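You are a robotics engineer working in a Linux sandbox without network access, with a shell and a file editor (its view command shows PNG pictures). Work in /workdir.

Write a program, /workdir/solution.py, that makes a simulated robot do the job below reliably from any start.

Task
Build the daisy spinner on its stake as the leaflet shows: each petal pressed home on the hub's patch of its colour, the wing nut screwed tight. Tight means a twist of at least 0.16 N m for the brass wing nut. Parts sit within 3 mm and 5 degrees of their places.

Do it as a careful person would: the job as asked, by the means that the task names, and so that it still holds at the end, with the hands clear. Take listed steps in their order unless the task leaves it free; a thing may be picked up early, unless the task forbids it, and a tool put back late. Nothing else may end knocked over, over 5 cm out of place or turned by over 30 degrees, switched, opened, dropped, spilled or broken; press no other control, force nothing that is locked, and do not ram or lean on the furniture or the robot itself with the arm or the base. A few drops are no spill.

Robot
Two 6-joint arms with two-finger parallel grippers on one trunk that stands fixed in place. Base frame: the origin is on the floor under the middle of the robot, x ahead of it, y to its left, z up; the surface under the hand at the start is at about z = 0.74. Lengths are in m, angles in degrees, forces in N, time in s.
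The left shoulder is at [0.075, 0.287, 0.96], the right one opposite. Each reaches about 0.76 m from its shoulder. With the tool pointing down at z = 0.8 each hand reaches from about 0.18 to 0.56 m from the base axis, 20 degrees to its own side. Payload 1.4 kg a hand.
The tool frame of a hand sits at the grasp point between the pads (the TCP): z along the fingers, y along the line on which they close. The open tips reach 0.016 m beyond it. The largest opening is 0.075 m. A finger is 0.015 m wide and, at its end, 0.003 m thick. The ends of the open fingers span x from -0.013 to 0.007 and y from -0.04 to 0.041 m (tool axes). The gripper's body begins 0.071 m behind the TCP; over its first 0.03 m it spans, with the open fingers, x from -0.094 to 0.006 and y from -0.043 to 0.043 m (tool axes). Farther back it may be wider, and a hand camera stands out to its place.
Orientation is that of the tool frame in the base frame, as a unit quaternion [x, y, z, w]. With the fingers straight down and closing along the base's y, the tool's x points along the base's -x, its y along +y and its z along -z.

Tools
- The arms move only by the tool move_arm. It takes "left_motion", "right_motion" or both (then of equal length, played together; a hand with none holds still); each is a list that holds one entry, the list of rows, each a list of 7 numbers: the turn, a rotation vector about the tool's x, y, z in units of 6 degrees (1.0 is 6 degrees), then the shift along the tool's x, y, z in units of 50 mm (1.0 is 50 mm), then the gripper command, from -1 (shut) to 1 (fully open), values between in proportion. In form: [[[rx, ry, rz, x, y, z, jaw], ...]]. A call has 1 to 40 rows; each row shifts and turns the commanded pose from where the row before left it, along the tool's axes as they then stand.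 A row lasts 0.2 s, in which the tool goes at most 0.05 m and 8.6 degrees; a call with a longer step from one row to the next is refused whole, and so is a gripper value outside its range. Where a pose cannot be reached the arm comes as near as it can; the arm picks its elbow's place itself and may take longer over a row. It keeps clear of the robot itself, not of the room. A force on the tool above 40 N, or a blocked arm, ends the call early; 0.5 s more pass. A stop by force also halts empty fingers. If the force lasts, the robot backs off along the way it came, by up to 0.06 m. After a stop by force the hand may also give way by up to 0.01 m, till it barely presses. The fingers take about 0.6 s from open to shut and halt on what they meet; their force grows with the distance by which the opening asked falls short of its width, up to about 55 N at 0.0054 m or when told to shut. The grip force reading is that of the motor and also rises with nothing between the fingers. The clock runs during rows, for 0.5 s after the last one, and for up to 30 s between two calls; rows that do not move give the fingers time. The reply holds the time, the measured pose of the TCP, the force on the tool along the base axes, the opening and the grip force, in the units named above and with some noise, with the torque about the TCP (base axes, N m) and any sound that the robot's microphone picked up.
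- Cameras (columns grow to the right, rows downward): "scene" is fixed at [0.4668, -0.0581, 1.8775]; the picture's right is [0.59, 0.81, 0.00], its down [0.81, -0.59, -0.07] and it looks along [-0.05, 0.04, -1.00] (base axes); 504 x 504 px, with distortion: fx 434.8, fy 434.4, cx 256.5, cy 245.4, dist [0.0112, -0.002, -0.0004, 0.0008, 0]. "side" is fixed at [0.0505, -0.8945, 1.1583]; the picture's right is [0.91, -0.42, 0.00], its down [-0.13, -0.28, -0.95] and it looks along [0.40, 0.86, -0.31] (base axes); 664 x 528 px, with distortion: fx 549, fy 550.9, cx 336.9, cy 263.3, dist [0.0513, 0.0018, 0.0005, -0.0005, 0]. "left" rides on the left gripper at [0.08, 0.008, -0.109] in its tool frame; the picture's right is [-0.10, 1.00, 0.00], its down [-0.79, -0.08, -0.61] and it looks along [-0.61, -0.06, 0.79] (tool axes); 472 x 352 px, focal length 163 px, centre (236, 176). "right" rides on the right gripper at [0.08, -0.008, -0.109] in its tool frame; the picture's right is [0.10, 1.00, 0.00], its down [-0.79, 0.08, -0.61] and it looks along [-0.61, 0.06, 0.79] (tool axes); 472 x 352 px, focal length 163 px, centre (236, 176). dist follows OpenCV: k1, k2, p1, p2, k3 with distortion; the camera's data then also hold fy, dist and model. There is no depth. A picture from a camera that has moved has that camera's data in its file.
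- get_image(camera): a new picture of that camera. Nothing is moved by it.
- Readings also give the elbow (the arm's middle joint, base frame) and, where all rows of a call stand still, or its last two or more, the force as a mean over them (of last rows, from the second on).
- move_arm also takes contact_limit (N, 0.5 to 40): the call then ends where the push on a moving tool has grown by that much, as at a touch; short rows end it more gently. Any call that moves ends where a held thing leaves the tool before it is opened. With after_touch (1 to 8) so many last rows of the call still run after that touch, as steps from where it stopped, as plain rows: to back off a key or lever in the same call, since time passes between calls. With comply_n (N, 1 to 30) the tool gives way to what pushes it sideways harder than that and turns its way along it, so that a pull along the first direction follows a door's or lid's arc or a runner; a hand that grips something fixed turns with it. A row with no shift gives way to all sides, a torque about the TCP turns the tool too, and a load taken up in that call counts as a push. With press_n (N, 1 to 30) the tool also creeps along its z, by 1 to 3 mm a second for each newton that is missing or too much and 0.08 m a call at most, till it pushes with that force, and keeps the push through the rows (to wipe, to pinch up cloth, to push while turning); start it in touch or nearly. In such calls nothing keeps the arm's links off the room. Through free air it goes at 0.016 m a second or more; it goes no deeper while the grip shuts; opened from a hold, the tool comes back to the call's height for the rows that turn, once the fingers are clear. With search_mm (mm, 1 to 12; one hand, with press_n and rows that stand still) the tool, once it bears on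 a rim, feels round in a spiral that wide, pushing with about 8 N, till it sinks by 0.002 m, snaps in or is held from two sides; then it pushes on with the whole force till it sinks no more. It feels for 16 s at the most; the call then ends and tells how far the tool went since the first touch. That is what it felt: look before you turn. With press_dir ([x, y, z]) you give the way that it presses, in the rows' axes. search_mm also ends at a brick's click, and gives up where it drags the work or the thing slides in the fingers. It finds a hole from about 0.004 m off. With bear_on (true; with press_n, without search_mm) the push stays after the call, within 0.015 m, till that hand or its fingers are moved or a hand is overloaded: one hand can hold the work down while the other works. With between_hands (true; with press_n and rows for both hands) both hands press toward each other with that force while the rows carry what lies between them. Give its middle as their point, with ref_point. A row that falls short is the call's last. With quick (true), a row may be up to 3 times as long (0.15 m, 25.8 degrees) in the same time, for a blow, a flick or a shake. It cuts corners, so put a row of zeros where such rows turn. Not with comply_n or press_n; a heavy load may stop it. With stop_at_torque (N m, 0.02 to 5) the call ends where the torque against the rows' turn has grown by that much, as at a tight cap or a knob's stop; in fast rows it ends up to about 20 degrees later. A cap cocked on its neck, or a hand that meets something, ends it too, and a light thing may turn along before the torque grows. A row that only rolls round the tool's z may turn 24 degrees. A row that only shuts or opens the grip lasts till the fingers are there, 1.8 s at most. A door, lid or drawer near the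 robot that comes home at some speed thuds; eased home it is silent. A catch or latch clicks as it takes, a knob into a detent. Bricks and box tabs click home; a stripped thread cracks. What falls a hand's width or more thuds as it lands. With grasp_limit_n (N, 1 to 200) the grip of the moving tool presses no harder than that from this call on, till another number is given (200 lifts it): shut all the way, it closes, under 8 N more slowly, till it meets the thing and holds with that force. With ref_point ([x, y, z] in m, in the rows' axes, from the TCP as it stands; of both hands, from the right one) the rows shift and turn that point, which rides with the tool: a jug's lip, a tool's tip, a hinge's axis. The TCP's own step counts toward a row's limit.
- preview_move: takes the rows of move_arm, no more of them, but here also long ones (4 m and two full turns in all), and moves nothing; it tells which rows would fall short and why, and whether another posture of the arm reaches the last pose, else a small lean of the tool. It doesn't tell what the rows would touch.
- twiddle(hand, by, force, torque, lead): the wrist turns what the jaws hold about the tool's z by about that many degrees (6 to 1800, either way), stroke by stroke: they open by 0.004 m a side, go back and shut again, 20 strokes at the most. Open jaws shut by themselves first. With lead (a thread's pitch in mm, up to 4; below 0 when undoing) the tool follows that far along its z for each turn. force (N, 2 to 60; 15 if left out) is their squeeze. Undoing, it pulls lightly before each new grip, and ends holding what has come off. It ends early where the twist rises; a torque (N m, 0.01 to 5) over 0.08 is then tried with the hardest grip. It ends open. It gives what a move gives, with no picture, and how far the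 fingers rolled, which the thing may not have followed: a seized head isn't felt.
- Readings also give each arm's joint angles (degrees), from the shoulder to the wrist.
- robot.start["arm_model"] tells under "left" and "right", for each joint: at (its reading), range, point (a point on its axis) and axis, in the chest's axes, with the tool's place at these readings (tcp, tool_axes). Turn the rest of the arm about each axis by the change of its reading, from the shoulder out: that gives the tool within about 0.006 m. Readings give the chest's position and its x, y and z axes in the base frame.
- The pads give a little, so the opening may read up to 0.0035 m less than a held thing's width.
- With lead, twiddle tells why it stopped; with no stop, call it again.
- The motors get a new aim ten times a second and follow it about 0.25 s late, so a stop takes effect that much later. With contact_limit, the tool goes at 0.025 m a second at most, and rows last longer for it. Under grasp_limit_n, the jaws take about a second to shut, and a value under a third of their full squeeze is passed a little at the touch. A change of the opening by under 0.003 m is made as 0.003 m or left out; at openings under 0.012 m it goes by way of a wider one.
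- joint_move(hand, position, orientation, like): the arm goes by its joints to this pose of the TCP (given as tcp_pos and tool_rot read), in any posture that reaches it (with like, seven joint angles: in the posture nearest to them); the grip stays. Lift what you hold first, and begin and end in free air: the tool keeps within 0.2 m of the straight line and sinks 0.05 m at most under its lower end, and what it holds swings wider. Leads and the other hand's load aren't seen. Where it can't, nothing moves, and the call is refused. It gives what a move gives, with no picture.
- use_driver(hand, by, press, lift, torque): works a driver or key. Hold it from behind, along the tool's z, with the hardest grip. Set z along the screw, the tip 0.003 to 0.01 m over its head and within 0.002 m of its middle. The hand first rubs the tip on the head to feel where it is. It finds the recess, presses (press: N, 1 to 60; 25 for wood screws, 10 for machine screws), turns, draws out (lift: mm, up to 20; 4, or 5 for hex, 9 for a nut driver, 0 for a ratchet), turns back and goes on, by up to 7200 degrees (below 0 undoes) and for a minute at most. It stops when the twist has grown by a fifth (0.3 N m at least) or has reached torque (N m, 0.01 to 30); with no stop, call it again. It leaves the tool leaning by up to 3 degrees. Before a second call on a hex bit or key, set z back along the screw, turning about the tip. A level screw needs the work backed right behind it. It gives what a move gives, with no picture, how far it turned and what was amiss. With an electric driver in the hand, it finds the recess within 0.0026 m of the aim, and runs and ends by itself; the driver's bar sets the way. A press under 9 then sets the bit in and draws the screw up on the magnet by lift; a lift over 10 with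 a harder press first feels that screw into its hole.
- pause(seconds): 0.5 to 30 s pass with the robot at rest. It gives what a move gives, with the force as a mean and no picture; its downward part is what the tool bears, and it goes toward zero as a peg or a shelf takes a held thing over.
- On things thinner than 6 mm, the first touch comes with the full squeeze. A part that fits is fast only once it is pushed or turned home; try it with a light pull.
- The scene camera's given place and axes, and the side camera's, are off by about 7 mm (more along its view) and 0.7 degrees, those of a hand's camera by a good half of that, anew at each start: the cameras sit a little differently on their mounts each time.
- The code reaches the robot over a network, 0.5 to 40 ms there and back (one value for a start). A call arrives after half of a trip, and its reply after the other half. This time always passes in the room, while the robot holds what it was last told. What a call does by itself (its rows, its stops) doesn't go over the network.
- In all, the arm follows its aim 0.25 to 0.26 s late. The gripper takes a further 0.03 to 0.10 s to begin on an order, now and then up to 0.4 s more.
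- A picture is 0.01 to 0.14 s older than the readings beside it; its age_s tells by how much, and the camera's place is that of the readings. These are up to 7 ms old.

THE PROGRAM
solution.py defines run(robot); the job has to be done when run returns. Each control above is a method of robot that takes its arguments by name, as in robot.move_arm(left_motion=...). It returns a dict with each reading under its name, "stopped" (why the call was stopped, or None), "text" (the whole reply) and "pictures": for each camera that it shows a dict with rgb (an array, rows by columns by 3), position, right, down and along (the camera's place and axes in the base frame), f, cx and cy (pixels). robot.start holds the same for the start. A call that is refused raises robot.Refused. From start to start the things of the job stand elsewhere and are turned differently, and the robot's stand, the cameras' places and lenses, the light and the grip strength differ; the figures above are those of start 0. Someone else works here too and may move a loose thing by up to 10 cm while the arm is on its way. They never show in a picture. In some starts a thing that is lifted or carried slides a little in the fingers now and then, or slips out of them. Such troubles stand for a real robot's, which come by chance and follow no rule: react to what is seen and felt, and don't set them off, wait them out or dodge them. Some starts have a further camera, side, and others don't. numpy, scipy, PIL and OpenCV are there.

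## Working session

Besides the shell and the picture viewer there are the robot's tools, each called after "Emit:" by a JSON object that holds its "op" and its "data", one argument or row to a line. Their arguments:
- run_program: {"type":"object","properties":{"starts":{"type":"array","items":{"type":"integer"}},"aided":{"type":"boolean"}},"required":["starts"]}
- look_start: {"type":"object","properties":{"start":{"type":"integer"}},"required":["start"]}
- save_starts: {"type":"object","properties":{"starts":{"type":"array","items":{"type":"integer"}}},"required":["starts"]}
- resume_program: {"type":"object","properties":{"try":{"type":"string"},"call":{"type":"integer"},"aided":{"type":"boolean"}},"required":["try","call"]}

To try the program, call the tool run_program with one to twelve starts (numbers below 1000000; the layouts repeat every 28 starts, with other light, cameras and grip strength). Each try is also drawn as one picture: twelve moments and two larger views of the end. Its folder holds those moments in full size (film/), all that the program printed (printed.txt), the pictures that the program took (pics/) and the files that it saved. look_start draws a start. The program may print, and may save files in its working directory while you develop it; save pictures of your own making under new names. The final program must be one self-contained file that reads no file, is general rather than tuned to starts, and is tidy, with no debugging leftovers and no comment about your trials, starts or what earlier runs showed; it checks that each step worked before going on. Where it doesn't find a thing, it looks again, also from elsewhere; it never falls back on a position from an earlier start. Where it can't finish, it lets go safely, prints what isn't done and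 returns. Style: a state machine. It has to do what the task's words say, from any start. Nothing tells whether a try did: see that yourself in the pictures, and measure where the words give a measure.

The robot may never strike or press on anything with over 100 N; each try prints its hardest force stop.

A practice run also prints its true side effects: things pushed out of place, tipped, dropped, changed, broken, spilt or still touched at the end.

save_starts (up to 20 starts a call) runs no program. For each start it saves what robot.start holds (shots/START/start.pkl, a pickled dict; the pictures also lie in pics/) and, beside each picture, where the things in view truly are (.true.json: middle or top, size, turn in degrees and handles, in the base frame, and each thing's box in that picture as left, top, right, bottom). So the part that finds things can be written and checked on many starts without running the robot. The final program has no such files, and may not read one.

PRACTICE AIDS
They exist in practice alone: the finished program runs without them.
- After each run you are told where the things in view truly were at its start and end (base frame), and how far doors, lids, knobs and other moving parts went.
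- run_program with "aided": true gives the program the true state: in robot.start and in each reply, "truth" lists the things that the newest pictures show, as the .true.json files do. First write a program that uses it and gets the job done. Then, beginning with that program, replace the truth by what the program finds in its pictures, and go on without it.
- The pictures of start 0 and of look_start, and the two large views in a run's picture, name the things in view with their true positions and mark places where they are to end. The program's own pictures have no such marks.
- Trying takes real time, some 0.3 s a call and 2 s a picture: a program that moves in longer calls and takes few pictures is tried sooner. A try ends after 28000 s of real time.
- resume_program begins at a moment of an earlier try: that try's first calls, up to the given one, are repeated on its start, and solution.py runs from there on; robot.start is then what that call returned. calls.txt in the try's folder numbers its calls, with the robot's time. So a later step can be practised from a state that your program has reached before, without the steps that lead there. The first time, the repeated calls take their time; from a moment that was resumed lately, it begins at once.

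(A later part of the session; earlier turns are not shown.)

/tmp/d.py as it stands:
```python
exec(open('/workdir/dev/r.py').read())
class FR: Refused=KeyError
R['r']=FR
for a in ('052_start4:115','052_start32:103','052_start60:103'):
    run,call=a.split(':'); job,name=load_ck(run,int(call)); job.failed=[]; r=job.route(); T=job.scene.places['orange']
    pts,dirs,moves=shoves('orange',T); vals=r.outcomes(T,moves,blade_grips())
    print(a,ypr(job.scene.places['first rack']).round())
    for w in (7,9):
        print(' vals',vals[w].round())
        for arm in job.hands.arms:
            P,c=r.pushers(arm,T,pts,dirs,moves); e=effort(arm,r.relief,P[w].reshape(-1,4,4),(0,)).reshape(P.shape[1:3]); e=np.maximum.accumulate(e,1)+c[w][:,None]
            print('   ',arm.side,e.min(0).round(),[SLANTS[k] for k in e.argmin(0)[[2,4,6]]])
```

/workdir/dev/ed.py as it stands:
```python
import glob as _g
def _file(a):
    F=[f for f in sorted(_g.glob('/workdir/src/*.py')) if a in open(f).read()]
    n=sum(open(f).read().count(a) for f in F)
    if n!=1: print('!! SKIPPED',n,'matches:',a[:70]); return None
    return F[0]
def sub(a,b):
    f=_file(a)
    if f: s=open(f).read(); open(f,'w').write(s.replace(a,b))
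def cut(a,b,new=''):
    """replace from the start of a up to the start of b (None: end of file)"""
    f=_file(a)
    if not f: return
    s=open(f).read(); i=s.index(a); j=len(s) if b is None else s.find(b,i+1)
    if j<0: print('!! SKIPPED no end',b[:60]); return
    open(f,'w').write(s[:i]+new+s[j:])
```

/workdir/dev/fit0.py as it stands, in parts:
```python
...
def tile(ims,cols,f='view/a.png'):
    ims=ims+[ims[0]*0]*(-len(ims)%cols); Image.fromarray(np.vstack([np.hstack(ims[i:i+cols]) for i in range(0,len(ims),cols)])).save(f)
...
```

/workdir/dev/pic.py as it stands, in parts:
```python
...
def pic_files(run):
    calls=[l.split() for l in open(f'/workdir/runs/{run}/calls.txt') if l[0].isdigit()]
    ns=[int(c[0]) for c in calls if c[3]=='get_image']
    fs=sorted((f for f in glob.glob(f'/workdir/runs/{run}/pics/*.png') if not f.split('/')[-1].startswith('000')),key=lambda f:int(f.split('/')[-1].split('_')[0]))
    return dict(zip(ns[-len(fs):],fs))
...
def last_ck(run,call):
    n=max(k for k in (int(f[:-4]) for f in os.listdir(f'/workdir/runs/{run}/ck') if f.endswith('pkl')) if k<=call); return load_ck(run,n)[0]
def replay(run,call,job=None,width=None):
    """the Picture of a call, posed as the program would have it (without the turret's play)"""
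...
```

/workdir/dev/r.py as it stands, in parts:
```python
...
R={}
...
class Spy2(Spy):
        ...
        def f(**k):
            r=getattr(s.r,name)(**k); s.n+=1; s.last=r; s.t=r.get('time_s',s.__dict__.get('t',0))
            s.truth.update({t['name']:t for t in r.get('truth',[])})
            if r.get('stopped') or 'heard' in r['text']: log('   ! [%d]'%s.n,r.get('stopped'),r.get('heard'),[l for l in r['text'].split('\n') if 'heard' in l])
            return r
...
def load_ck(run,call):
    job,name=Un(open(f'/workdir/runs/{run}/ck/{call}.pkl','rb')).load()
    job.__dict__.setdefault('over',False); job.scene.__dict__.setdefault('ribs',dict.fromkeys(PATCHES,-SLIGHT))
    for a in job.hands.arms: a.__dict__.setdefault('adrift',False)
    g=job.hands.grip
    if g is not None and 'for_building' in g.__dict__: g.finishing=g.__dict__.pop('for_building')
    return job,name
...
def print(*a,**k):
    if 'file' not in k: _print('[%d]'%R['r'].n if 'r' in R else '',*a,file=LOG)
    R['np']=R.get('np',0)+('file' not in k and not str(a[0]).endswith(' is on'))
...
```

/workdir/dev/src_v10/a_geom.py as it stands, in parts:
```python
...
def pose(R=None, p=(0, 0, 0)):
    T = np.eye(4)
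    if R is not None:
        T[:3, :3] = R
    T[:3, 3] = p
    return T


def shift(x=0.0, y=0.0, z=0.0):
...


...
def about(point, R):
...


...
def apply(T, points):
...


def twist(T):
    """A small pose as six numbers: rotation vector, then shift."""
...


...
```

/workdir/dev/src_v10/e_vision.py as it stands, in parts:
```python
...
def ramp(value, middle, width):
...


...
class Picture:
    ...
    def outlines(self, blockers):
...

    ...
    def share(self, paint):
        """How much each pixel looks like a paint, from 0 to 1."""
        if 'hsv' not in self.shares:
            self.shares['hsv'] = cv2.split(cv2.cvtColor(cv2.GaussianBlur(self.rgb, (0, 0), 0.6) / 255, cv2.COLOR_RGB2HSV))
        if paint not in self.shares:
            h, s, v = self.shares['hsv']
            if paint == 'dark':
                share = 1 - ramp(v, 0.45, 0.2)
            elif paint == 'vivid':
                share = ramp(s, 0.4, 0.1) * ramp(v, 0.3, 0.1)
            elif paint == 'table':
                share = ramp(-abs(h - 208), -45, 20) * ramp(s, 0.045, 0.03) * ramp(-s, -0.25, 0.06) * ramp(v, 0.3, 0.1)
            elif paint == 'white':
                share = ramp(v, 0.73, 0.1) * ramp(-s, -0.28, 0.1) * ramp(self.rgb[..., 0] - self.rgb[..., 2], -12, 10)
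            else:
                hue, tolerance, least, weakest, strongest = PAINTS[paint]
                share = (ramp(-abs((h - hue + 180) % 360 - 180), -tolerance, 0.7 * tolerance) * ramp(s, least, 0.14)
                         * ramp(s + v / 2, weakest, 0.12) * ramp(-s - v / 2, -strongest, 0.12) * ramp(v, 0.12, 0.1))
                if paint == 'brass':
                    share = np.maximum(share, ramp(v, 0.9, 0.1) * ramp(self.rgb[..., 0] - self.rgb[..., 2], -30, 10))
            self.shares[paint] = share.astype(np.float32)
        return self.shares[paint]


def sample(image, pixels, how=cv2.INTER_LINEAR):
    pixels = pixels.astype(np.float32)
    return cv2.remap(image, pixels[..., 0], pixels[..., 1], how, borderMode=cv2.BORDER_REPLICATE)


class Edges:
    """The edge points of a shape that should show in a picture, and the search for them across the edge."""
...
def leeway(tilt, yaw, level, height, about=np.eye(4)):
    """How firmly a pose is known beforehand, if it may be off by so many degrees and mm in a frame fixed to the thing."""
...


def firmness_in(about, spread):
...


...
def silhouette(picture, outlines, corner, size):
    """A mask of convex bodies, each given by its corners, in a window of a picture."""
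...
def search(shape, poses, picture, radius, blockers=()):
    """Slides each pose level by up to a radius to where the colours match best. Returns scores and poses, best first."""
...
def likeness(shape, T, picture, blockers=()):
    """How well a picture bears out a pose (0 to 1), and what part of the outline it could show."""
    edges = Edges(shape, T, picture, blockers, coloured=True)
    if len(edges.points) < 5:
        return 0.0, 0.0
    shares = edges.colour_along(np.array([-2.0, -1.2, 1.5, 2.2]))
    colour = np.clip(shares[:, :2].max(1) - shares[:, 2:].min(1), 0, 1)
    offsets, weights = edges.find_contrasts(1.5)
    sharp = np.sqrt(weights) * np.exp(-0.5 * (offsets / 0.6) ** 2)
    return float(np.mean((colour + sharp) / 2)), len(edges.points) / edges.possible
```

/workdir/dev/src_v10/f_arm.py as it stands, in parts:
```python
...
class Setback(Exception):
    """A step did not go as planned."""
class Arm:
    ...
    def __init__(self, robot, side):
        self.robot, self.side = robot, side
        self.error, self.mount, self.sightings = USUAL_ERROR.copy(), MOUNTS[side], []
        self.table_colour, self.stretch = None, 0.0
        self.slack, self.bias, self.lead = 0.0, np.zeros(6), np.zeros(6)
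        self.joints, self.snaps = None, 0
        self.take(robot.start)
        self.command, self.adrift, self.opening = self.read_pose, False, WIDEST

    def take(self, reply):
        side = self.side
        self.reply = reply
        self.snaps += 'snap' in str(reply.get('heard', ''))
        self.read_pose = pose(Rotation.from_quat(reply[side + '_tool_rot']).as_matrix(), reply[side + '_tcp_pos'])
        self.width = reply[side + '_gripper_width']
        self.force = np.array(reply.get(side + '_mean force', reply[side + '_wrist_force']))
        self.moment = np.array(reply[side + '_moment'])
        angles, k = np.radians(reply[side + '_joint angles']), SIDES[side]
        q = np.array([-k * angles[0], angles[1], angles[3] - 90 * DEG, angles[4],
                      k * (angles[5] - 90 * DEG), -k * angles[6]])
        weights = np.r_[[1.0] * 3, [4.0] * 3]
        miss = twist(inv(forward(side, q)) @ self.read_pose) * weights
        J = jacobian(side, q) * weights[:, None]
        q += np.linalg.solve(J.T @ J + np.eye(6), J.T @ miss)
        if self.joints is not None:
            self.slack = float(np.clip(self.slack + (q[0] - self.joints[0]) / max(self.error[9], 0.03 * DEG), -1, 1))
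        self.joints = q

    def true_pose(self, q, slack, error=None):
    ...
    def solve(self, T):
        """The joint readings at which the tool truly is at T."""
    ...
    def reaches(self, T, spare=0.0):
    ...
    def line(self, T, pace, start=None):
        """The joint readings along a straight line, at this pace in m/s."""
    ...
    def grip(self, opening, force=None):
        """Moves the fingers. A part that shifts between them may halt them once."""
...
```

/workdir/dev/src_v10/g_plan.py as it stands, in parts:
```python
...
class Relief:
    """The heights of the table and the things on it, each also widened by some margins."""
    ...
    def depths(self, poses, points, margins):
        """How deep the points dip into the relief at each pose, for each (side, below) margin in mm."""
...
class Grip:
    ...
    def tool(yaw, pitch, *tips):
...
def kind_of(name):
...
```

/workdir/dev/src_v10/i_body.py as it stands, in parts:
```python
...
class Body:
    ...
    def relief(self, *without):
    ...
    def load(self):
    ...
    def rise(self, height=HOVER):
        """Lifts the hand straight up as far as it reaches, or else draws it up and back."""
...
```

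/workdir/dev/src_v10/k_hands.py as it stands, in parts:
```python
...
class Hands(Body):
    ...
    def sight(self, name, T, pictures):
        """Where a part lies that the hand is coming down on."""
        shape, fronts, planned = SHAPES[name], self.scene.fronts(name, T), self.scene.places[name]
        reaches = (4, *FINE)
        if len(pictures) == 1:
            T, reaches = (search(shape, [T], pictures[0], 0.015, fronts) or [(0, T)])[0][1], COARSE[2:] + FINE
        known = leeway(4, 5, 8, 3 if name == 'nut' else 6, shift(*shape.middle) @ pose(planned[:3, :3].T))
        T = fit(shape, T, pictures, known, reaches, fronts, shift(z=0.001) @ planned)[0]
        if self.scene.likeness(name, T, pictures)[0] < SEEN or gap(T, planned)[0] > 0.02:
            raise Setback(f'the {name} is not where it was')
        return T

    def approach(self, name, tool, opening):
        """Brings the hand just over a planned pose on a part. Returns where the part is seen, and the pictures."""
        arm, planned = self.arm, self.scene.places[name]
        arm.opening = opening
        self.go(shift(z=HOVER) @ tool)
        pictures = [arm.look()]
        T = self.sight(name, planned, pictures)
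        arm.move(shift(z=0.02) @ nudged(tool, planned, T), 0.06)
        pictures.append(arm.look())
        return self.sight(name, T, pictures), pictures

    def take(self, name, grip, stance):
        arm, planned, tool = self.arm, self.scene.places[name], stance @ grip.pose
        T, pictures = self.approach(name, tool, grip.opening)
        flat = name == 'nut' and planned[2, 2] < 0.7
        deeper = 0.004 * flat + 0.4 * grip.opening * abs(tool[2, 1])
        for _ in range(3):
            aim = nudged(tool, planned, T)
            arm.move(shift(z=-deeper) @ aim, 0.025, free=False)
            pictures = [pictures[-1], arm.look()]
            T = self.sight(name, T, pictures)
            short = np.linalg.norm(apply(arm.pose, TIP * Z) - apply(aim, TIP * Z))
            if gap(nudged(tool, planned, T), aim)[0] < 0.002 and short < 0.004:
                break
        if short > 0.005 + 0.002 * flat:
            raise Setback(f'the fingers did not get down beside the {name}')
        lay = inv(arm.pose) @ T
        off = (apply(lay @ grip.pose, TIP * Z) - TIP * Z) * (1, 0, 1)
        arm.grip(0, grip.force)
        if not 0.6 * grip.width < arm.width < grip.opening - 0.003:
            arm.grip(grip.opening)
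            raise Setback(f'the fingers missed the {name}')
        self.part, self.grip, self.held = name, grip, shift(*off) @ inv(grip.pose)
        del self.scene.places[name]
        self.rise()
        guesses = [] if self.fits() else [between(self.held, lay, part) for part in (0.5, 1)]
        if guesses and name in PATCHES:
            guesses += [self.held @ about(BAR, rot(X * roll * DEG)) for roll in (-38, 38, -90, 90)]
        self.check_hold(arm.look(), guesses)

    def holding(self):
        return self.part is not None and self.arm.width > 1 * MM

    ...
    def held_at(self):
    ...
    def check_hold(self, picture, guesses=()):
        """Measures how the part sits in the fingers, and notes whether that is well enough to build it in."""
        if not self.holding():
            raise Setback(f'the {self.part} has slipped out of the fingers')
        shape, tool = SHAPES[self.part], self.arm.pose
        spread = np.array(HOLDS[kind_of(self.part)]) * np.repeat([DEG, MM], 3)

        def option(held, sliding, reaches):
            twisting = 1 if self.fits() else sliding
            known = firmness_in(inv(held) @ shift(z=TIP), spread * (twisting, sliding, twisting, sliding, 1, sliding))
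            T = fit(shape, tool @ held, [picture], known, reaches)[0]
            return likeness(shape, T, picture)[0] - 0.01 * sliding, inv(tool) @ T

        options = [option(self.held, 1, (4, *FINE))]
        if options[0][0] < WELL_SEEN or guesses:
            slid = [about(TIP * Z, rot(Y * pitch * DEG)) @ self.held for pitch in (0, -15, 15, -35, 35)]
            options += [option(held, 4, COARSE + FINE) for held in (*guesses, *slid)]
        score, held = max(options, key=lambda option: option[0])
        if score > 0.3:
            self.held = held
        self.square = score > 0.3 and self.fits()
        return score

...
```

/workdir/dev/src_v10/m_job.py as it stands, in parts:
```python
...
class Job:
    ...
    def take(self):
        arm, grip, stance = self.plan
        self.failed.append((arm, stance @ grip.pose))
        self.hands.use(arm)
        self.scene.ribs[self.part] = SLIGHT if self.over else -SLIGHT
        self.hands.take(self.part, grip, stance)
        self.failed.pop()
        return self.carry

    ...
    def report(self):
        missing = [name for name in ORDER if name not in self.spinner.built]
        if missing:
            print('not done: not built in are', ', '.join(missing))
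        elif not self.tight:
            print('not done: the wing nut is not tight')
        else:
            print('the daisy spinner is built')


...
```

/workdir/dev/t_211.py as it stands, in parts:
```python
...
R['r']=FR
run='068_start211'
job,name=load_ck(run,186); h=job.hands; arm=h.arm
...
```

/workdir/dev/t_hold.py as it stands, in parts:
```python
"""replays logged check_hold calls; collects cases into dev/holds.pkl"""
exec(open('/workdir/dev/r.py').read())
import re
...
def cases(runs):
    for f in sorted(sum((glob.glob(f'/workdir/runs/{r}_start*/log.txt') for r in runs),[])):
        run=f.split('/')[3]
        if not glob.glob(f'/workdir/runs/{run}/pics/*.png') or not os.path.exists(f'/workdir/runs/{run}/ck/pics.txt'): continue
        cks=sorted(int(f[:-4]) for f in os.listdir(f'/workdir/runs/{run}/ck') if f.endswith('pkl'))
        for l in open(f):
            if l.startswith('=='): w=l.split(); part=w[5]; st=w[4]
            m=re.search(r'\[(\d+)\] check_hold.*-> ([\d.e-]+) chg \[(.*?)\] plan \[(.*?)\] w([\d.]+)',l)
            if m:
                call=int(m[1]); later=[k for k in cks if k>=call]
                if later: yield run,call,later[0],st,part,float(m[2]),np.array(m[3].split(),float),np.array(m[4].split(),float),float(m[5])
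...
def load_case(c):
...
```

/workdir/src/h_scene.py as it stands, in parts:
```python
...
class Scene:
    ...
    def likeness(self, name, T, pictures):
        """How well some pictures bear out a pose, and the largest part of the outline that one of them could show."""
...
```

```bash
cd /workdir && cat > dev/t_hold2.py <<'EOF'
__name__='x'
exec(open('/workdir/dev/t_hold.py').read())
res=pickle.load(open('/workdir/dev/holds.pkl','rb'))
def vivid(shape,T,picture):
    corner,size=np.zeros(2,int),picture.size
    shown=silhouette(picture,[apply(T,c) for c in shape.corners],corner,size)>silhouette(picture,picture.outlines(()),corner,size)
    return float(picture.share('vivid')[shown].sum()/(shown.sum()+1))
sel=[r for r in res if (np.linalg.norm(r[0][6][:3])>9 and (abs(r[0][6][0])<15 or r[0][4]=='centre')) or r[0][5]<0.55 and r[0][4] in PATCHES]
for r in sel:
    c=r[0]; h,p,pre,after=load_case(c); shape=SHAPES[c[4]]; tool=p.tool
    spread=np.array(HOLDS[kind_of(c[4])])*U; fits=abs(c[8]*MM-h.grip.width)<(1.2 if c[4] in PATCHES else 3)*MM
    def option(held,sliding,reaches):
        tw_=1 if fits else sliding
        known=firmness_in(inv(held)@shift(z=TIP),spread*(tw_,sliding,tw_,sliding,1,sliding))
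        T=fit(shape,tool@held,[p],known,reaches)[0]
        return '%+.0f:%.2f/%.2f'%(twist(inv(tool)@T@inv(pre))[1]/DEG,likeness(shape,T,p)[0],vivid(shape,T,p))
    print(c[0][:3],c[0][9:],c[1],c[4],'|',option(pre,1,(4,*FINE)),'|',*[option(about(TIP*Z,rot(Y*a*DEG))@pre,4,COARSE+FINE) for a in (0,-15,15,-35,35)])
EOF
python3 dev/t_hold2.py
```

```text
060 102 681 purple | -5:0.28/0.72 | -14:0.86/0.88 -14:0.86/0.88 -14:0.86/0.88 -15:0.86/0.88 +32:0.19/0.36
060 102 1008 nut | +1:0.72/0.75 | +3:0.73/0.77 +2:0.72/0.76 +3:0.75/0.78 -5:0.51/0.69 +32:0.52/0.77
060 116 195 orange | -0:0.52/0.97 | +1:0.47/0.97 +1:0.47/0.97 +17:0.21/0.19 -9:0.22/0.65 +35:0.18/0.23
060 88 203 orange | -0:0.54/0.97 | -0:0.54/0.97 -0:0.54/0.97 +12:0.13/0.70 -24:0.09/0.63 +22:0.18/0.34
060 88 361 orange | -0:0.53/0.98 | -0:0.54/0.98 -1:0.55/0.98 +17:0.16/0.62 -22:0.12/0.94 +34:0.22/0.23
060 92 67 orange | -2:0.48/0.96 | -2:0.49/0.96 -9:0.45/0.84 +30:0.33/0.73 -16:0.40/0.79 +31:0.33/0.72
060 92 127 nut | +4:0.38/0.51 | +15:0.59/0.63 +15:0.59/0.63 +15:0.59/0.63 +15:0.59/0.63 +35:0.43/0.54
060 92 798 nut | +8:0.59/0.58 | +16:0.73/0.68 +16:0.73/0.68 +17:0.73/0.67 -32:0.21/0.38 +17:0.73/0.67
060 93 97 centre | -0:0.58/0.01 | +2:0.52/0.01 -0:0.59/0.01 +2:0.54/0.01 -1:0.59/0.01 +32:0.63/0.01
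060 93 120 orange | +2:0.24/0.47 | +4:0.20/0.41 -3:0.20/0.20 +3:0.31/0.94 -28:0.13/0.07 +31:0.14/0.09
060 93 123 orange | +4:0.24/0.70 | +5:0.45/1.00 +5:0.47/0.99 +17:0.13/0.06 -29:0.12/0.07 +30:0.15/0.08
060 93 635 centre | +2:0.49/0.20 | +5:0.62/0.22 +5:0.62/0.22 +5:0.62/0.22 -13:0.46/0.15 +58:0.68/0.21
060 98 206 orange | -2:0.43/0.89 | +6:0.33/0.92 -4:0.42/0.76 +22:0.34/0.88 -35:0.35/0.53 +27:0.53/0.88
060 98 228 orange | +10:0.89/0.96 | +10:0.90/0.96 +10:0.90/0.96 +10:0.90/0.96 +8:0.85/0.96 +10:0.89/0.97
064 59 607 nut | +2:0.56/0.35 | +13:0.67/0.38 -3:0.60/0.35 +33:0.55/0.44 -71:0.43/0.42 +35:0.54/0.44
064 68 538 centre | +1:0.54/0.17 | +4:0.66/0.18 +4:0.66/0.18 +4:0.66/0.18 -5:0.49/0.14 +55:0.70/0.19
064 68 604 nut | +10:0.70/0.72 | +13:0.74/0.73 +13:0.75/0.73 +13:0.75/0.74 +12:0.75/0.73 +46:0.62/0.77
064 69 175 yellow | -1:0.30/0.88 | -17:0.90/0.98 -17:0.90/0.98 +9:0.30/0.88 -17:0.90/0.98 +29:0.19/0.23
064 69 199 yellow | -2:0.26/0.82 | -13:0.88/0.99 -14:0.88/0.99 +6:0.24/0.76 -14:0.88/0.98 +36:0.27/0.07
064 76 393 orange | -0:0.62/0.69 | +6:0.63/0.69 -13:0.72/0.69 +9:0.64/0.69 -33:0.52/0.69 +28:0.48/0.57
064 76 399 orange | +1:0.61/0.99 | +11:0.76/0.99 -13:0.72/0.99 +12:0.77/0.99 -24:0.60/0.99 +36:0.53/0.98
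064 76 552 orange | +1:0.45/0.69 | +1:0.45/0.69 -13:0.19/0.49 +15:0.22/0.53 -38:0.16/0.34 +33:0.08/0.42
064 76 631 orange | +5:0.47/0.97 | +5:0.47/0.97 -29:0.31/0.96 +6:0.52/0.96 -42:0.32/0.97 +7:0.52/0.96
064 76 654 orange | +1:0.49/0.94 | +3:0.47/0.94 -8:0.49/0.74 +4:0.47/0.94 -9:0.49/0.73 +25:0.42/0.82
064 76 657 orange | -1:0.43/0.72 | -1:0.43/0.72 -12:0.25/0.53 +15:0.14/0.57 -27:0.16/0.36 +31:0.12/0.48
064 76 679 orange | +4:0.53/0.76 | -1:0.62/0.76 -28:0.64/0.76 +9:0.49/0.73 -29:0.55/0.76 +21:0.46/0.64
064 76 1119 nut | +0:0.51/0.15 | +13:0.53/0.15 +10:0.53/0.15 +13:0.47/0.21 -26:0.42/0.15 +25:0.46/0.25
064 76 1122 nut | -4:0.62/0.32 | -11:0.69/0.31 -11:0.69/0.31 +13:0.56/0.29 -38:0.57/0.31 +42:0.47/0.29
064 82 94 orange | -6:0.52/0.91 | -6:0.54/0.90 -19:0.40/0.68 +4:0.34/0.89 -24:0.48/0.64 +43:0.31/0.63
068 210 232 yellow | -0:0.49/0.65 | +16:0.39/0.84 -10:0.37/0.70 +15:0.39/0.81 -33:0.28/0.50 +23:0.42/0.65
068 211 186 orange | +4:0.42/0.90 | +4:0.44/0.90 +10:0.42/0.84 +12:0.45/0.79 -38:0.47/0.32 +31:0.15/0.26
068 211 189 orange | -0:0.42/0.30 | +2:0.50/0.30 -17:0.73/0.26 +15:0.46/0.43 -34:0.65/0.26 +44:0.48/0.97
068 211 192 orange | +0:0.39/0.23 | +3:0.37/0.23 -17:0.34/0.23 +16:0.17/0.21 -33:0.24/0.22 +37:0.10/0.27
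068 213 690 nut | +0:0.48/0.74 | -9:0.59/0.86 -12:0.61/0.86 +43:0.64/0.82 -16:0.62/0.82 +49:0.61/0.83
068 213 694 nut | -0:0.35/0.56 | +6:0.52/0.62 -10:0.53/0.58 +14:0.47/0.65 -20:0.56/0.56 +50:0.54/0.58
068 216 225 yellow | +0:0.48/0.83 | +7:0.27/0.82 +0:0.51/0.85 +7:0.27/0.82 -25:0.29/0.47 +29:0.23/0.65
068 216 510 purple | +0:0.53/0.45 | +3:0.53/0.47 -27:0.47/0.47 +4:0.52/0.47 -26:0.43/0.47 +19:0.40/0.33
068 216 513 purple | +0:0.55/0.45 | +0:0.54/0.45 -5:0.44/0.44 +0:0.55/0.45 -31:0.61/0.45 +19:0.37/0.29
068 218 388 purple | -7:0.44/0.65 | -25:0.91/0.90 -27:0.89/0.89 -24:0.91/0.90 -27:0.89/0.89 +37:0.23/0.41
068 218 685 nut | +1:0.74/0.68 | +1:0.71/0.67 +1:0.70/0.67 +2:0.75/0.67 -7:0.61/0.63 +2:0.78/0.69
```

```bash
cd /workdir && grep -h -E "slipped out|left the tool|thud" runs/0[456]*_start*/log.txt | sed -E 's/\[[0-9]+\]//; s/row [0-9]+/row/; s/ +/ /g' | cut -c1-90 | sort | uniq -c | sort -rn | head -30; ls -d runs/0[456]*_start* | wc -l; for f in runs/0[56]*_start*/log.txt; do awk -v f=$f '/^==/{st=$5; p=$6} /left the tool|slipped out/{print f, $1,$2, st, p}' $f; done | sed 's/runs\///; s/\/log.txt//' | awk '{print $1,$4,$5}' | uniq | tr '\n' ';'
```

```text
     49  ! stopped in row (left hand): the held thing left the tool; the commanded pose is now the
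     31  ! stopped in row (right hand): the held thing left the tool; the commanded pose is now th
     16  take: the left arm was stopped in row (left hand): the held thing left the tool; the comm
     10  take: the right arm was stopped in row (right hand): the held thing left the tool; the co
      8  carry: the right arm was stopped in row (right hand): the held thing left the tool; the c
      7  carry: the nut has slipped out of the fingers
      5  take: the left arm was stopped: stopped in row (left hand): the held thing left the tool;
      5  carry: the left arm was stopped in row (left hand): the held thing left the tool; the com
      4  take: the right arm was stopped: stopped in row (right hand): the held thing left the too
      4  build_petal: the right arm was stopped: stopped in row (right hand): the held thing left 
      4  ! None thud ['heard: thud']
      3  carry: the orange has slipped out of the fingers
      3  carry: the centre has slipped out of the fingers
      2  tighten: the left arm was stopped: stopped in row (left hand): the held thing left the to
      2  carry: the left arm was stopped: stopped in row (left hand): the held thing left the tool
      2  build_petal: the right arm was stopped in row (right hand): the held thing left the tool;
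      2  build_on_axle: the left arm was stopped in row (left hand): the held thing left the tool;
      1  tighten: the left arm was stopped in row (left hand): the held thing left the tool; the c
      1  recover: the right arm was stopped in row (right hand): the held thing left the tool; the
      1  carry: the purple has slipped out of the fingers
      1  build_petal: the left arm was stopped: stopped in row (left hand): the held thing left th
      1  build_petal: the left arm was stopped in row (left hand): the held thing left the tool; t
      1  build_on_axle: the left arm was stopped: stopped in row (left hand): the held thing left 
119
050_start19 carry centre;050_start19 build_on_axle centre;050_start19 carry centre;050_start22 take red;050_start22 build_on_axle centre;050_start22 carry centre;050_start23 carry nut;050_start23 take nut;050_start23 carry nut;050_start24 carry red;050_start24 carry blue;050_start24 tighten nut;050_start25 tighten nut;051_start14 take orange;051_start14 carry orange;051_start14 take orange;051_start14 carry orange;051_start14 take orange;051_start14 carry orange;051_start14 take orange;051_start42 carry nut;051_start42 take nut;051_start42 carry nut;051_start42 take nut;051_start42 carry nut;051_start42 recover nut;058_start4 carry purple;060_start102 take nut;060_start102 build_petal red;060_start102 take nut;060_start102 tighten nut;060_start116 build_petal purple;060_start88 take nut;060_start92 take nut;060_start92 carry blue;060_start92 take nut;060_start98 take orange;060_start98 carry orange;060_start98 take purple;062_start110 tighten nut;064_start66 take orange;064_start66 tighten nut;064_start71 take red;064_start71 build_petal orange;064_start74 tighten nut;064_start76 take yellow;064_start76 carry orange;064_start76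 take red;064_start76 take purple;064_start76 take nut;068_start212 tighten nut;068_start213 run_nut nut;068_start216 carry nut;068_start218 run_nut nut;
```

```bash
cd /workdir && cat > /tmp/e1.py <<'EOF'
exec(open('/workdir/dev/ed.py').read())
sub('''    return float(np.mean((colour + sharp) / 2)), len(edges.points) / edges.possible
''','''    return float(np.mean((colour + sharp) / 2)), len(edges.points) / edges.possible


def paleness(shape, T, picture):
    """What part of the area in which a picture should show a shape is not brightly coloured."""
    own, hidden = (silhouette(picture, outlines, np.zeros(2), picture.size)
                   for outlines in ([apply(T, corners) for corners in shape.corners], picture.outlines(())))
    shares = picture.share('vivid')[own > hidden]
    return float(1 - shares.sum() / (len(shares) + 1))
''')
sub('''            return likeness(shape, T, picture)[0] - 0.01 * sliding, inv(tool) @ T
''','''            score, held = likeness(shape, T, picture)[0] - 0.01 * sliding, inv(tool) @ T
            doubt = 0.005 * abs(twist(held @ inv(self.held))[1]) / DEG + 0.5 * (self.part in PATCHES) * paleness(shape, T, picture)
            return score - doubt, score, held
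''')
sub('''        score, held = max(options, key=lambda option: option[0])
        if score > 0.3:''','''        _, score, held = max(options, key=lambda option: option[0])
        if score > 0.3:''')
sub('''    def take(self, name, grip, stance):
        arm, planned''','''    def take(self, name, grip, stance, roof):
        """Grips a part and lifts it. The roof names the things that may hang over it."""
        arm, planned''')
sub('''        del self.scene.places[name]
        self.rise()
        guesses''','''        del self.scene.places[name]
        self.draw_out(roof)
        self.rise()
        guesses''')
sub('''    def holding(self):
''','''    def draw_out(self, roof):
        """Moves the part just gripped along the table, till nothing hangs over it any more."""
        arm, load = self.arm, self.load()
        poses = (shift(z=0.008) @ SHIFTS @ arm.pose).reshape(-1, 4, 4)
        covered = Relief({name: self.scene.places[name] for name in roof}).depths(poses, load, ((8, -15),))[:, 0] > 0
        if covered[0]:
            lack = np.maximum(self.relief().lack(poses, (arm.width,), (FAIR,)), self.relief(*roof).depths(poses, load, ((4, 0),)))
            lack = np.maximum.accumulate(np.maximum(lack, 0).reshape(SHIFTS.shape[:2]), 1)
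            costs = (PUSHES + 5 * lack).ravel() + covered + 2 * ~arm.reaches(poses)
            arm.follow(arm.line(poses[0], 0.03) + arm.line(poses[costs.argmin()], 0.04, poses[0]), free=False)

    def holding(self):
''')
sub('''self.hands.take(self.part, grip, stance)''','''self.hands.take(self.part, grip, stance, self.spinner.rotor)''')
sub('''        self.joints, self.snaps = None, 0
''','''        self.joints, self.snaps, self.pops = None, 0, 0
''')
sub('''        self.snaps += 'snap' in str(reply.get('heard', ''))
''','''        self.snaps += 'snap' in str(reply.get('heard', ''))
        self.pops += 'pop' in str(reply.get('heard', ''))
''')
sub('''        elif not self.tight:
            print('not done: the wing nut is not tight')
''','''        elif not self.tight:
            print('not done: the wing nut is not tight')
        elif any(arm.pops for arm in self.hands.arms):
            print('not done: a petal was heard to come loose again')
''')
EOF
python3 /tmp/e1.py && sed -i "s/for a in job.hands.arms: a.__dict__.setdefault('adrift',False)/for a in job.hands.arms: a.__dict__.setdefault('adrift',False); a.__dict__.setdefault('pops',0)/" dev/r.py
cat > dev/t_213b.py <<'EOF'
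exec(open('/workdir/dev/r.py').read())
class FR: Refused=KeyError
R['r']=FR
job,name=load_ck('068_start213',684); h=job.hands; arm=h.arm; sc=job.scene
arm.joints=arm.solve(shift(z=-0.047)@arm.pose); print(ypr(arm.pose).round(), ypr(h.held_at()).round())
def follow(way,free): print(np.array([arm.true_pose(q,0)[:3,3]*1000 for q in way]).round())
arm.follow=follow
t=time.time(); h.draw_out(job.spinner.rotor); print(time.time()-t)
t=time.time(); h.draw_out(()); print(time.time()-t)
job,name=load_ck('068_start211',186); h=job.hands
for call in (186,189,192,195):
    p=replay('068_start211',call,job); h.arm.joints=h.arm.solve(p.tool); h.arm.slack=0
    if call==186: h.held=inv(h.grip.pose)
    print(call,h.check_hold(p),tw(h.grip.pose@h.held).round(1))
EOF
python3 dev/t_213b.py
```

```text
[155.  34. 180. 475.   0. 753.] [155.  -1.  -1. 481.  -2. 734.]
[[475.   0. 757.]
 [475.   0. 761.]
 [472.   6. 761.]
 [468.  12. 761.]
 [465.  18. 761.]]
0.06158566474914551
0.004521369934082031
186 0.47015179999399903 [ 0.2  1.1 -1.1 -0.8 -0.  -0.7]
189 0.5967139478015313 [-0.5  6.  -3.6 -1.7 -0.5 -2.1]
192 0.28151149390345165 [-0.5  6.  -3.6 -1.7 -0.5 -2.1]
195 0.45649350481705686 [-1.3  6.9 -4.3  4.7 -0.4 -5. ]
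```

```bash
cd /workdir && for f in runs/06[048]*_start*/log.txt; do awk -v f=$f '/^==/{n=0} / sight /{n++} /is not where it was/{print f,$1,$2,$4,"after",n}' $f; done | sed 's/runs\///; s/\/log.txt//' | tr '\n' ';'; echo; grep -h -E "^\[[0-9]+\] [a-z_]+: " runs/06[048]*_start*/log.txt | sed -E 's/\[[0-9]+\]//; s/row [0-9]+/row/; s/ +/ /g; s/(left|right) (arm|hand)/X/g; s/(red|orange|yellow|green|blue|purple)/P/' | cut -c1-100 | sort | uniq -c | sort -rn
```

```text
060_start88 [341] take: orange after 2;060_start88 [796] take: nut after 3;060_start92 [707] take: centre after 0;064_start76 [233] take: yellow after 3;064_start76 [491] take: orange after 2;064_start76 [505] take: orange after 0;064_start76 [571] take: orange after 3;064_start76 [586] take: orange after 0;064_start76 [598] take: orange after 0;064_start76 [612] take: orange after 0;064_start82 [697] take: centre after 3;068_start210 [254] take: yellow after 3;068_start211 [141] take: orange after 3;068_start211 [163] take: orange after 3;068_start211 [401] take: orange after 0;068_start213 [663] take: nut after 0;068_start213 [925] slide: nut after 0;
     32  run_nut: the X cannot take that posture
     19  take: the X was stopped in row (X): the held thing left the tool; the commanded pose is now the mea
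     12  take: the P is not where it was
     11  decide: there is no way to get hold of the nut
      8  take: the fingers did not get down beside the nut
      5  take: the fingers did not get down beside the P
      5  carry: the X was stopped in row (X): the held thing left the tool; the commanded pose is now the me
      5  build_petal: the X was stopped in row (X): the arm was blocked; the commanded pose is now the measu
      4  decide: there is no way to get hold of the P
      3  run_nut: the nut was not seen on the axle
      3  build_petal: the X was stopped in row (X): the held thing left the tool; the commanded pose is now 
      2  turn_hub: the fingertips did not get down between the patches
      2  take: there is no free way for the X
      2  take: the nut is not where it was
      2  take: the centre is not where it was
      2  run_nut: the centre was not seen where it should be
      2  build_on_axle: the nut did not find the thread
      1  tighten: the nut was not seen on the axle
      1  tighten: the X was stopped in row (X): the held thing left the tool; the commanded pose is now the 
      1  take: the fingers missed the nut
      1  take: the X was stopped in row (X): the arm was blocked (arm near the robot's body); the commanded 
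      1  slide: the nut is not where it was
      1  build_petal: the hub was not seen where it should be
      1  build_petal: the P petal did not snap home; it may be upside down
      1  build_petal: the P petal did not go over its pegs
      1  build_on_axle: the centre was not seen where it should be
```

```bash
cd /workdir && cat > dev/t_or.py <<'EOF'
exec(open('/workdir/dev/r.py').read())
class FR: Refused=KeyError
R['r']=FR
ims=[]
for a in sys.argv[1:]:
    run,call=a.split(':'); call=int(call); job=last_ck(run,call-1); p=replay(run,call,job); n=job.part; T=job.scene.places[n]
    im=np.clip(p.rgb,0,255).astype(np.uint8).copy()
    sh=(np.dstack([p.share(n)]*3)*255).astype(np.uint8)
    for u in Edges(SHAPES[n],T,p,coloured=True).pixels: cv2.circle(sh,tuple(u.round().astype(int)),0,(0,255,0),-1)
    x=np.vstack([im[60:230,110:360],sh[60:230,110:360]]); x=cv2.resize(x,None,fx=1.4,fy=1.4); cv2.putText(x,a[4:],(4,16),0,0.5,(255,0,0),1); ims.append(x)
tile(ims,5)
EOF
python3 dev/t_or.py 060_start88:341 064_start76:491 064_start76:505 064_start76:571 064_start76:586 064_start76:598 064_start76:612 068_start211:141 068_start211:163 068_start211:401
```

```text
(no output)
```

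View /workdir/view/a.png

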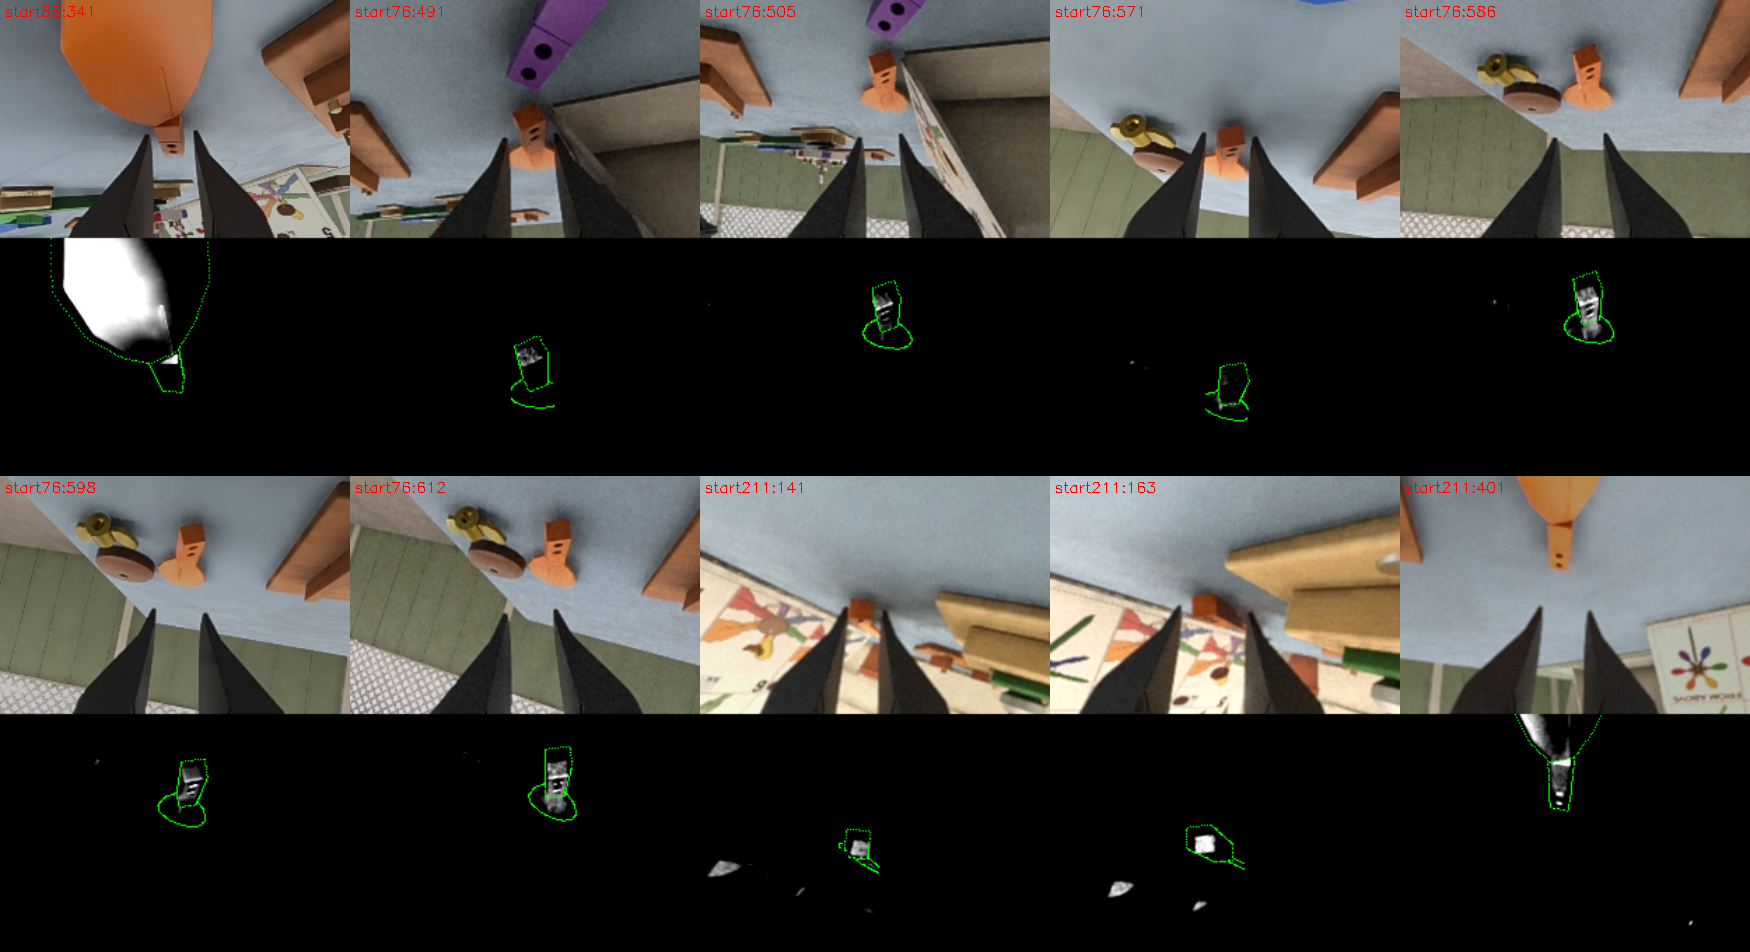

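```bash
cd /workdir && cat > /tmp/e2.py <<'EOF'
exec(open('/workdir/dev/ed.py').read())
sub('''            self.shares[paint] = share.astype(np.float32)
        return self.shares[paint]
''','''            self.shares[paint] = share.astype(np.float32)
        return self.shares[paint]

    def allow_dull(self, paint):
        """From now on takes shaded and glossy pixels of its hue for a paint too, though wood may then pass for it."""
        share, (h, s, v), (hue, tolerance, *_) = self.share(paint), self.shares['hsv'], PAINTS[paint]
        near = ramp(-abs((h - hue + 180) % 360 - 180), -1.3 * tolerance, 0.7 * tolerance)
        self.shares[paint] = np.maximum(share, near * ramp(s, 0.38, 0.14) * ramp(v, 0.2, 0.1))
''')
cut('''        reaches = (4, *FINE)
        if len(pictures) == 1:''','''    def approach(''','''        known = leeway(4, 5, 8, 3 if name == 'nut' else 6, shift(*shape.middle) @ pose(planned[:3, :3].T))
        for dull in (False, True)[:1 + (name in PATCHES)]:
            for picture in pictures * dull:
                picture.allow_dull(name)
            seen, reaches = T, (4, *FINE)
            if len(pictures) == 1:
                seen, reaches = (search(shape, [T], pictures[0], 0.015, fronts) or [(0, T)])[0][1], COARSE[2:] + FINE
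            seen = fit(shape, seen, pictures, known, reaches, fronts, shift(z=0.001) @ planned)[0]
            if self.scene.likeness(name, seen, pictures)[0] >= SEEN and gap(seen, planned)[0] < 0.02:
                return seen
        raise Setback(f'the {name} is not where it was')

''')
EOF
cat dev/ed.py; python3 /tmp/e2.py; sed -n 30,52p src/k_hands.py; cat > dev/t_or2.py <<'EOF'
exec(open('/workdir/dev/r.py').read())
import re
class FR: Refused=KeyError
R['r']=FR
ims=[]
for a in sys.argv[1:]:
    run,call=a.split(':'); call=int(call); job=last_ck(run,call-1); n=job.part; T=job.scene.places[n]
    ck=max(k for k in (int(f[:-4]) for f in os.listdir(f'/workdir/runs/{run}/ck') if f.endswith('pkl')) if k<call)
    calls=[c for c in pic_files(run) if ck<c<=call]; pics=[]; out=[]
    try:
        for c in calls:
            pics=pics[-1:]+[replay(run,c,job)]; T=job.hands.sight(n,T,pics); out.append('%.2f'%job.scene.likeness(n,T,pics)[0])
    except Setback: out.append('FAIL')
    print(a,n,*out,ypr(job.scene.places[n]).round(),ypr(T).round())
    p=pics[-1]; im=np.clip(p.rgb,0,255).astype(np.uint8).copy(); im=cv2.resize(im[60:230,110:360],None,fx=1.8,fy=1.8)
    for u in Edges(SHAPES[n],T,p,coloured=True).pixels: cv2.circle(im,tuple(((u-(110,60)+0.5)*1.8).astype(int)),0,(0,255,0),-1)
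    cv2.putText(im,a[4:],(4,16),0,0.5,(255,0,0),1); ims.append(im)
tile(ims,4)
EOF
python3 dev/t_or2.py 060_start88:341 064_start76:491 064_start76:505 064_start76:571 064_start76:586 064_start76:598 064_start76:612 068_start211:141 068_start211:163 068_start211:401 064_start76:233 068_start210:254
```

```text
import glob as _g
def _file(a):
    F=[f for f in sorted(_g.glob('/workdir/src/*.py')) if a in open(f).read()]
    n=sum(open(f).read().count(a) for f in F)
    if n!=1: print('!! SKIPPED',n,'matches:',a[:70]); return None
    return F[0]
def sub(a,b):
    f=_file(a)
    if f: s=open(f).read(); open(f,'w').write(s.replace(a,b))
def cut(a,b,new=''):
    """replace from the start of a up to the start of b (None: end of file)"""
    f=_file(a)
    if not f: return
    s=open(f).read(); i=s.index(a); j=len(s) if b is None else s.find(b,i+1)
    if j<0: print('!! SKIPPED no end',b[:60]); return
    open(f,'w').write(s[:i]+new+s[j:])
    def sight(self, name, T, pictures):
        """Where a part lies that the hand is coming down on."""
        shape, fronts, planned = SHAPES[name], self.scene.fronts(name, T), self.scene.places[name]
        known = leeway(4, 5, 8, 3 if name == 'nut' else 6, shift(*shape.middle) @ pose(planned[:3, :3].T))
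        for dull in (False, True)[:1 + (name in PATCHES)]:
            for picture in pictures * dull:
                picture.allow_dull(name)
            seen, reaches = T, (4, *FINE)
            if len(pictures) == 1:
                seen, reaches = (search(shape, [T], pictures[0], 0.015, fronts) or [(0, T)])[0][1], COARSE[2:] + FINE
            seen = fit(shape, seen, pictures, known, reaches, fronts, shift(z=0.001) @ planned)[0]
            if self.scene.likeness(name, seen, pictures)[0] >= SEEN and gap(seen, planned)[0] < 0.02:
                return seen
        raise Setback(f'the {name} is not where it was')

    def approach(self, name, tool, opening):
        """Brings the hand just over a planned pose on a part. Returns where the part is seen, and the pictures."""
        arm, planned = self.arm, self.scene.places[name]
        arm.opening = opening
        self.go(shift(z=HOVER) @ tool)
        pictures = [arm.look()]
        T = self.sight(name, planned, pictures)
        arm.move(shift(z=0.02) @ nudged(tool, planned, T), 0.06)
060_start88:341 orange 0.52 0.41 0.71 [ 89.   0. -13. 609. 107. 742.] [ 89.   1. -15. 609. 104. 741.]
064_start76:491 orange 0.46 0.42 0.78 [-58.   2. 159. 445. 415. 755.] [-59.   3. 157. 446. 411. 755.]
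064_start76:505 orange 0.81 [-59.   3. 159. 445. 415. 755.] [-59.   3. 158. 444. 412. 757.]
064_start76:571 orange 0.52 0.48 0.43 0.78 [ -54.    3.  159.  519. -158.  755.] [ -54.    3.  158.  519. -160.  754.]
064_start76:586 orange 0.82 [ -53.    3.  159.  518. -157.  755.] [ -54.    3.  157.  520. -160.  759.]
064_start76:598 orange 0.82 [ -54.    2.  159.  518. -157.  755.] [ -54.    3.  157.  520. -160.  754.]
064_start76:612 orange 0.81 [ -54.    2.  159.  518. -157.  755.] [ -54.    2.  157.  522. -160.  758.]
068_start211:141 orange 0.70 0.59 0.50 0.69 [ 62.   0. -13. 687.  -1. 742.] [ 63.   1. -12. 675. -12. 748.]
068_start211:163 orange 0.66 0.55 0.43 0.69 [ 61.   0. -13. 683.  -3. 742.] [ 62.   0. -14. 686.   3. 744.]
068_start211:401 orange 0.83 [ 150.   -0.  -13.  568. -248.  742.] [ 150.    0.  -13.  571. -249.  739.]
064_start76:233 yellow 0.77 0.70 0.54 0.71 [-34. -10.  33. 537. -72. 752.] [-33. -10.  32. 539. -74. 757.]
068_start210:254 yellow 0.77 0.73 0.53 0.63 [   2.    0.  -13.  574. -234.  742.] [   2.    1.  -12.  577. -234.  739.]
```

View /workdir/view/a.png

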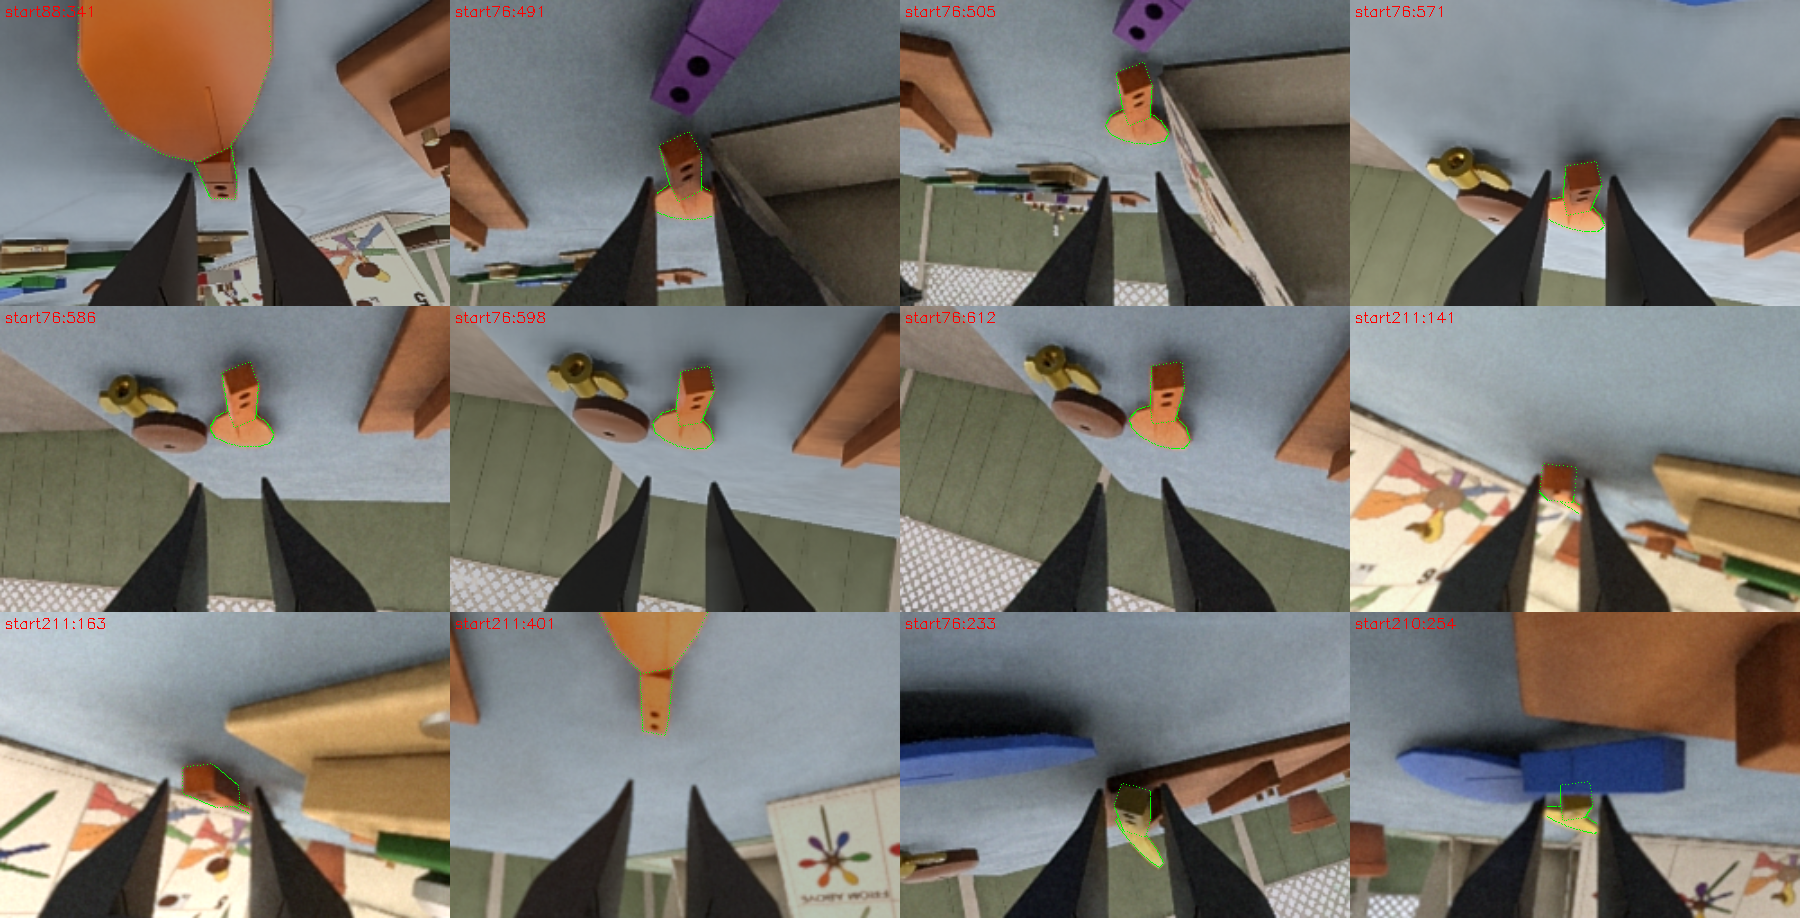

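```bash
cd /workdir && cat dev/dev.sh dev/build.sh && dev/dev.sh && cat solution.py | head -5 && rm -rf dev/src_v11 && cp -r src dev/src_v11 && df -h /workdir | tail -1
```

```text
#!/bin/bash
echo "exec(open('/workdir/dev/r.py').read())" > /workdir/solution.py; [ -n "$1" ] && echo "$1" >> /workdir/solution.py; cd /workdir; python3 -c "exec(open('solution.py').read())"
#!/bin/bash
# concatenates src into solution.py
cd /workdir; python3 - <<'P'
import glob
open('solution.py','w').write('\n\n\n'.join(open(f).read().strip('\n') for f in sorted(glob.glob('src/*.py')))+'\n')
P
python3 -c "exec(open('/workdir/solution.py').read())" && wc -l solution.py
exec(open('/workdir/dev/r.py').read())
/dev/vda        252G   11G   72G  13% /
```

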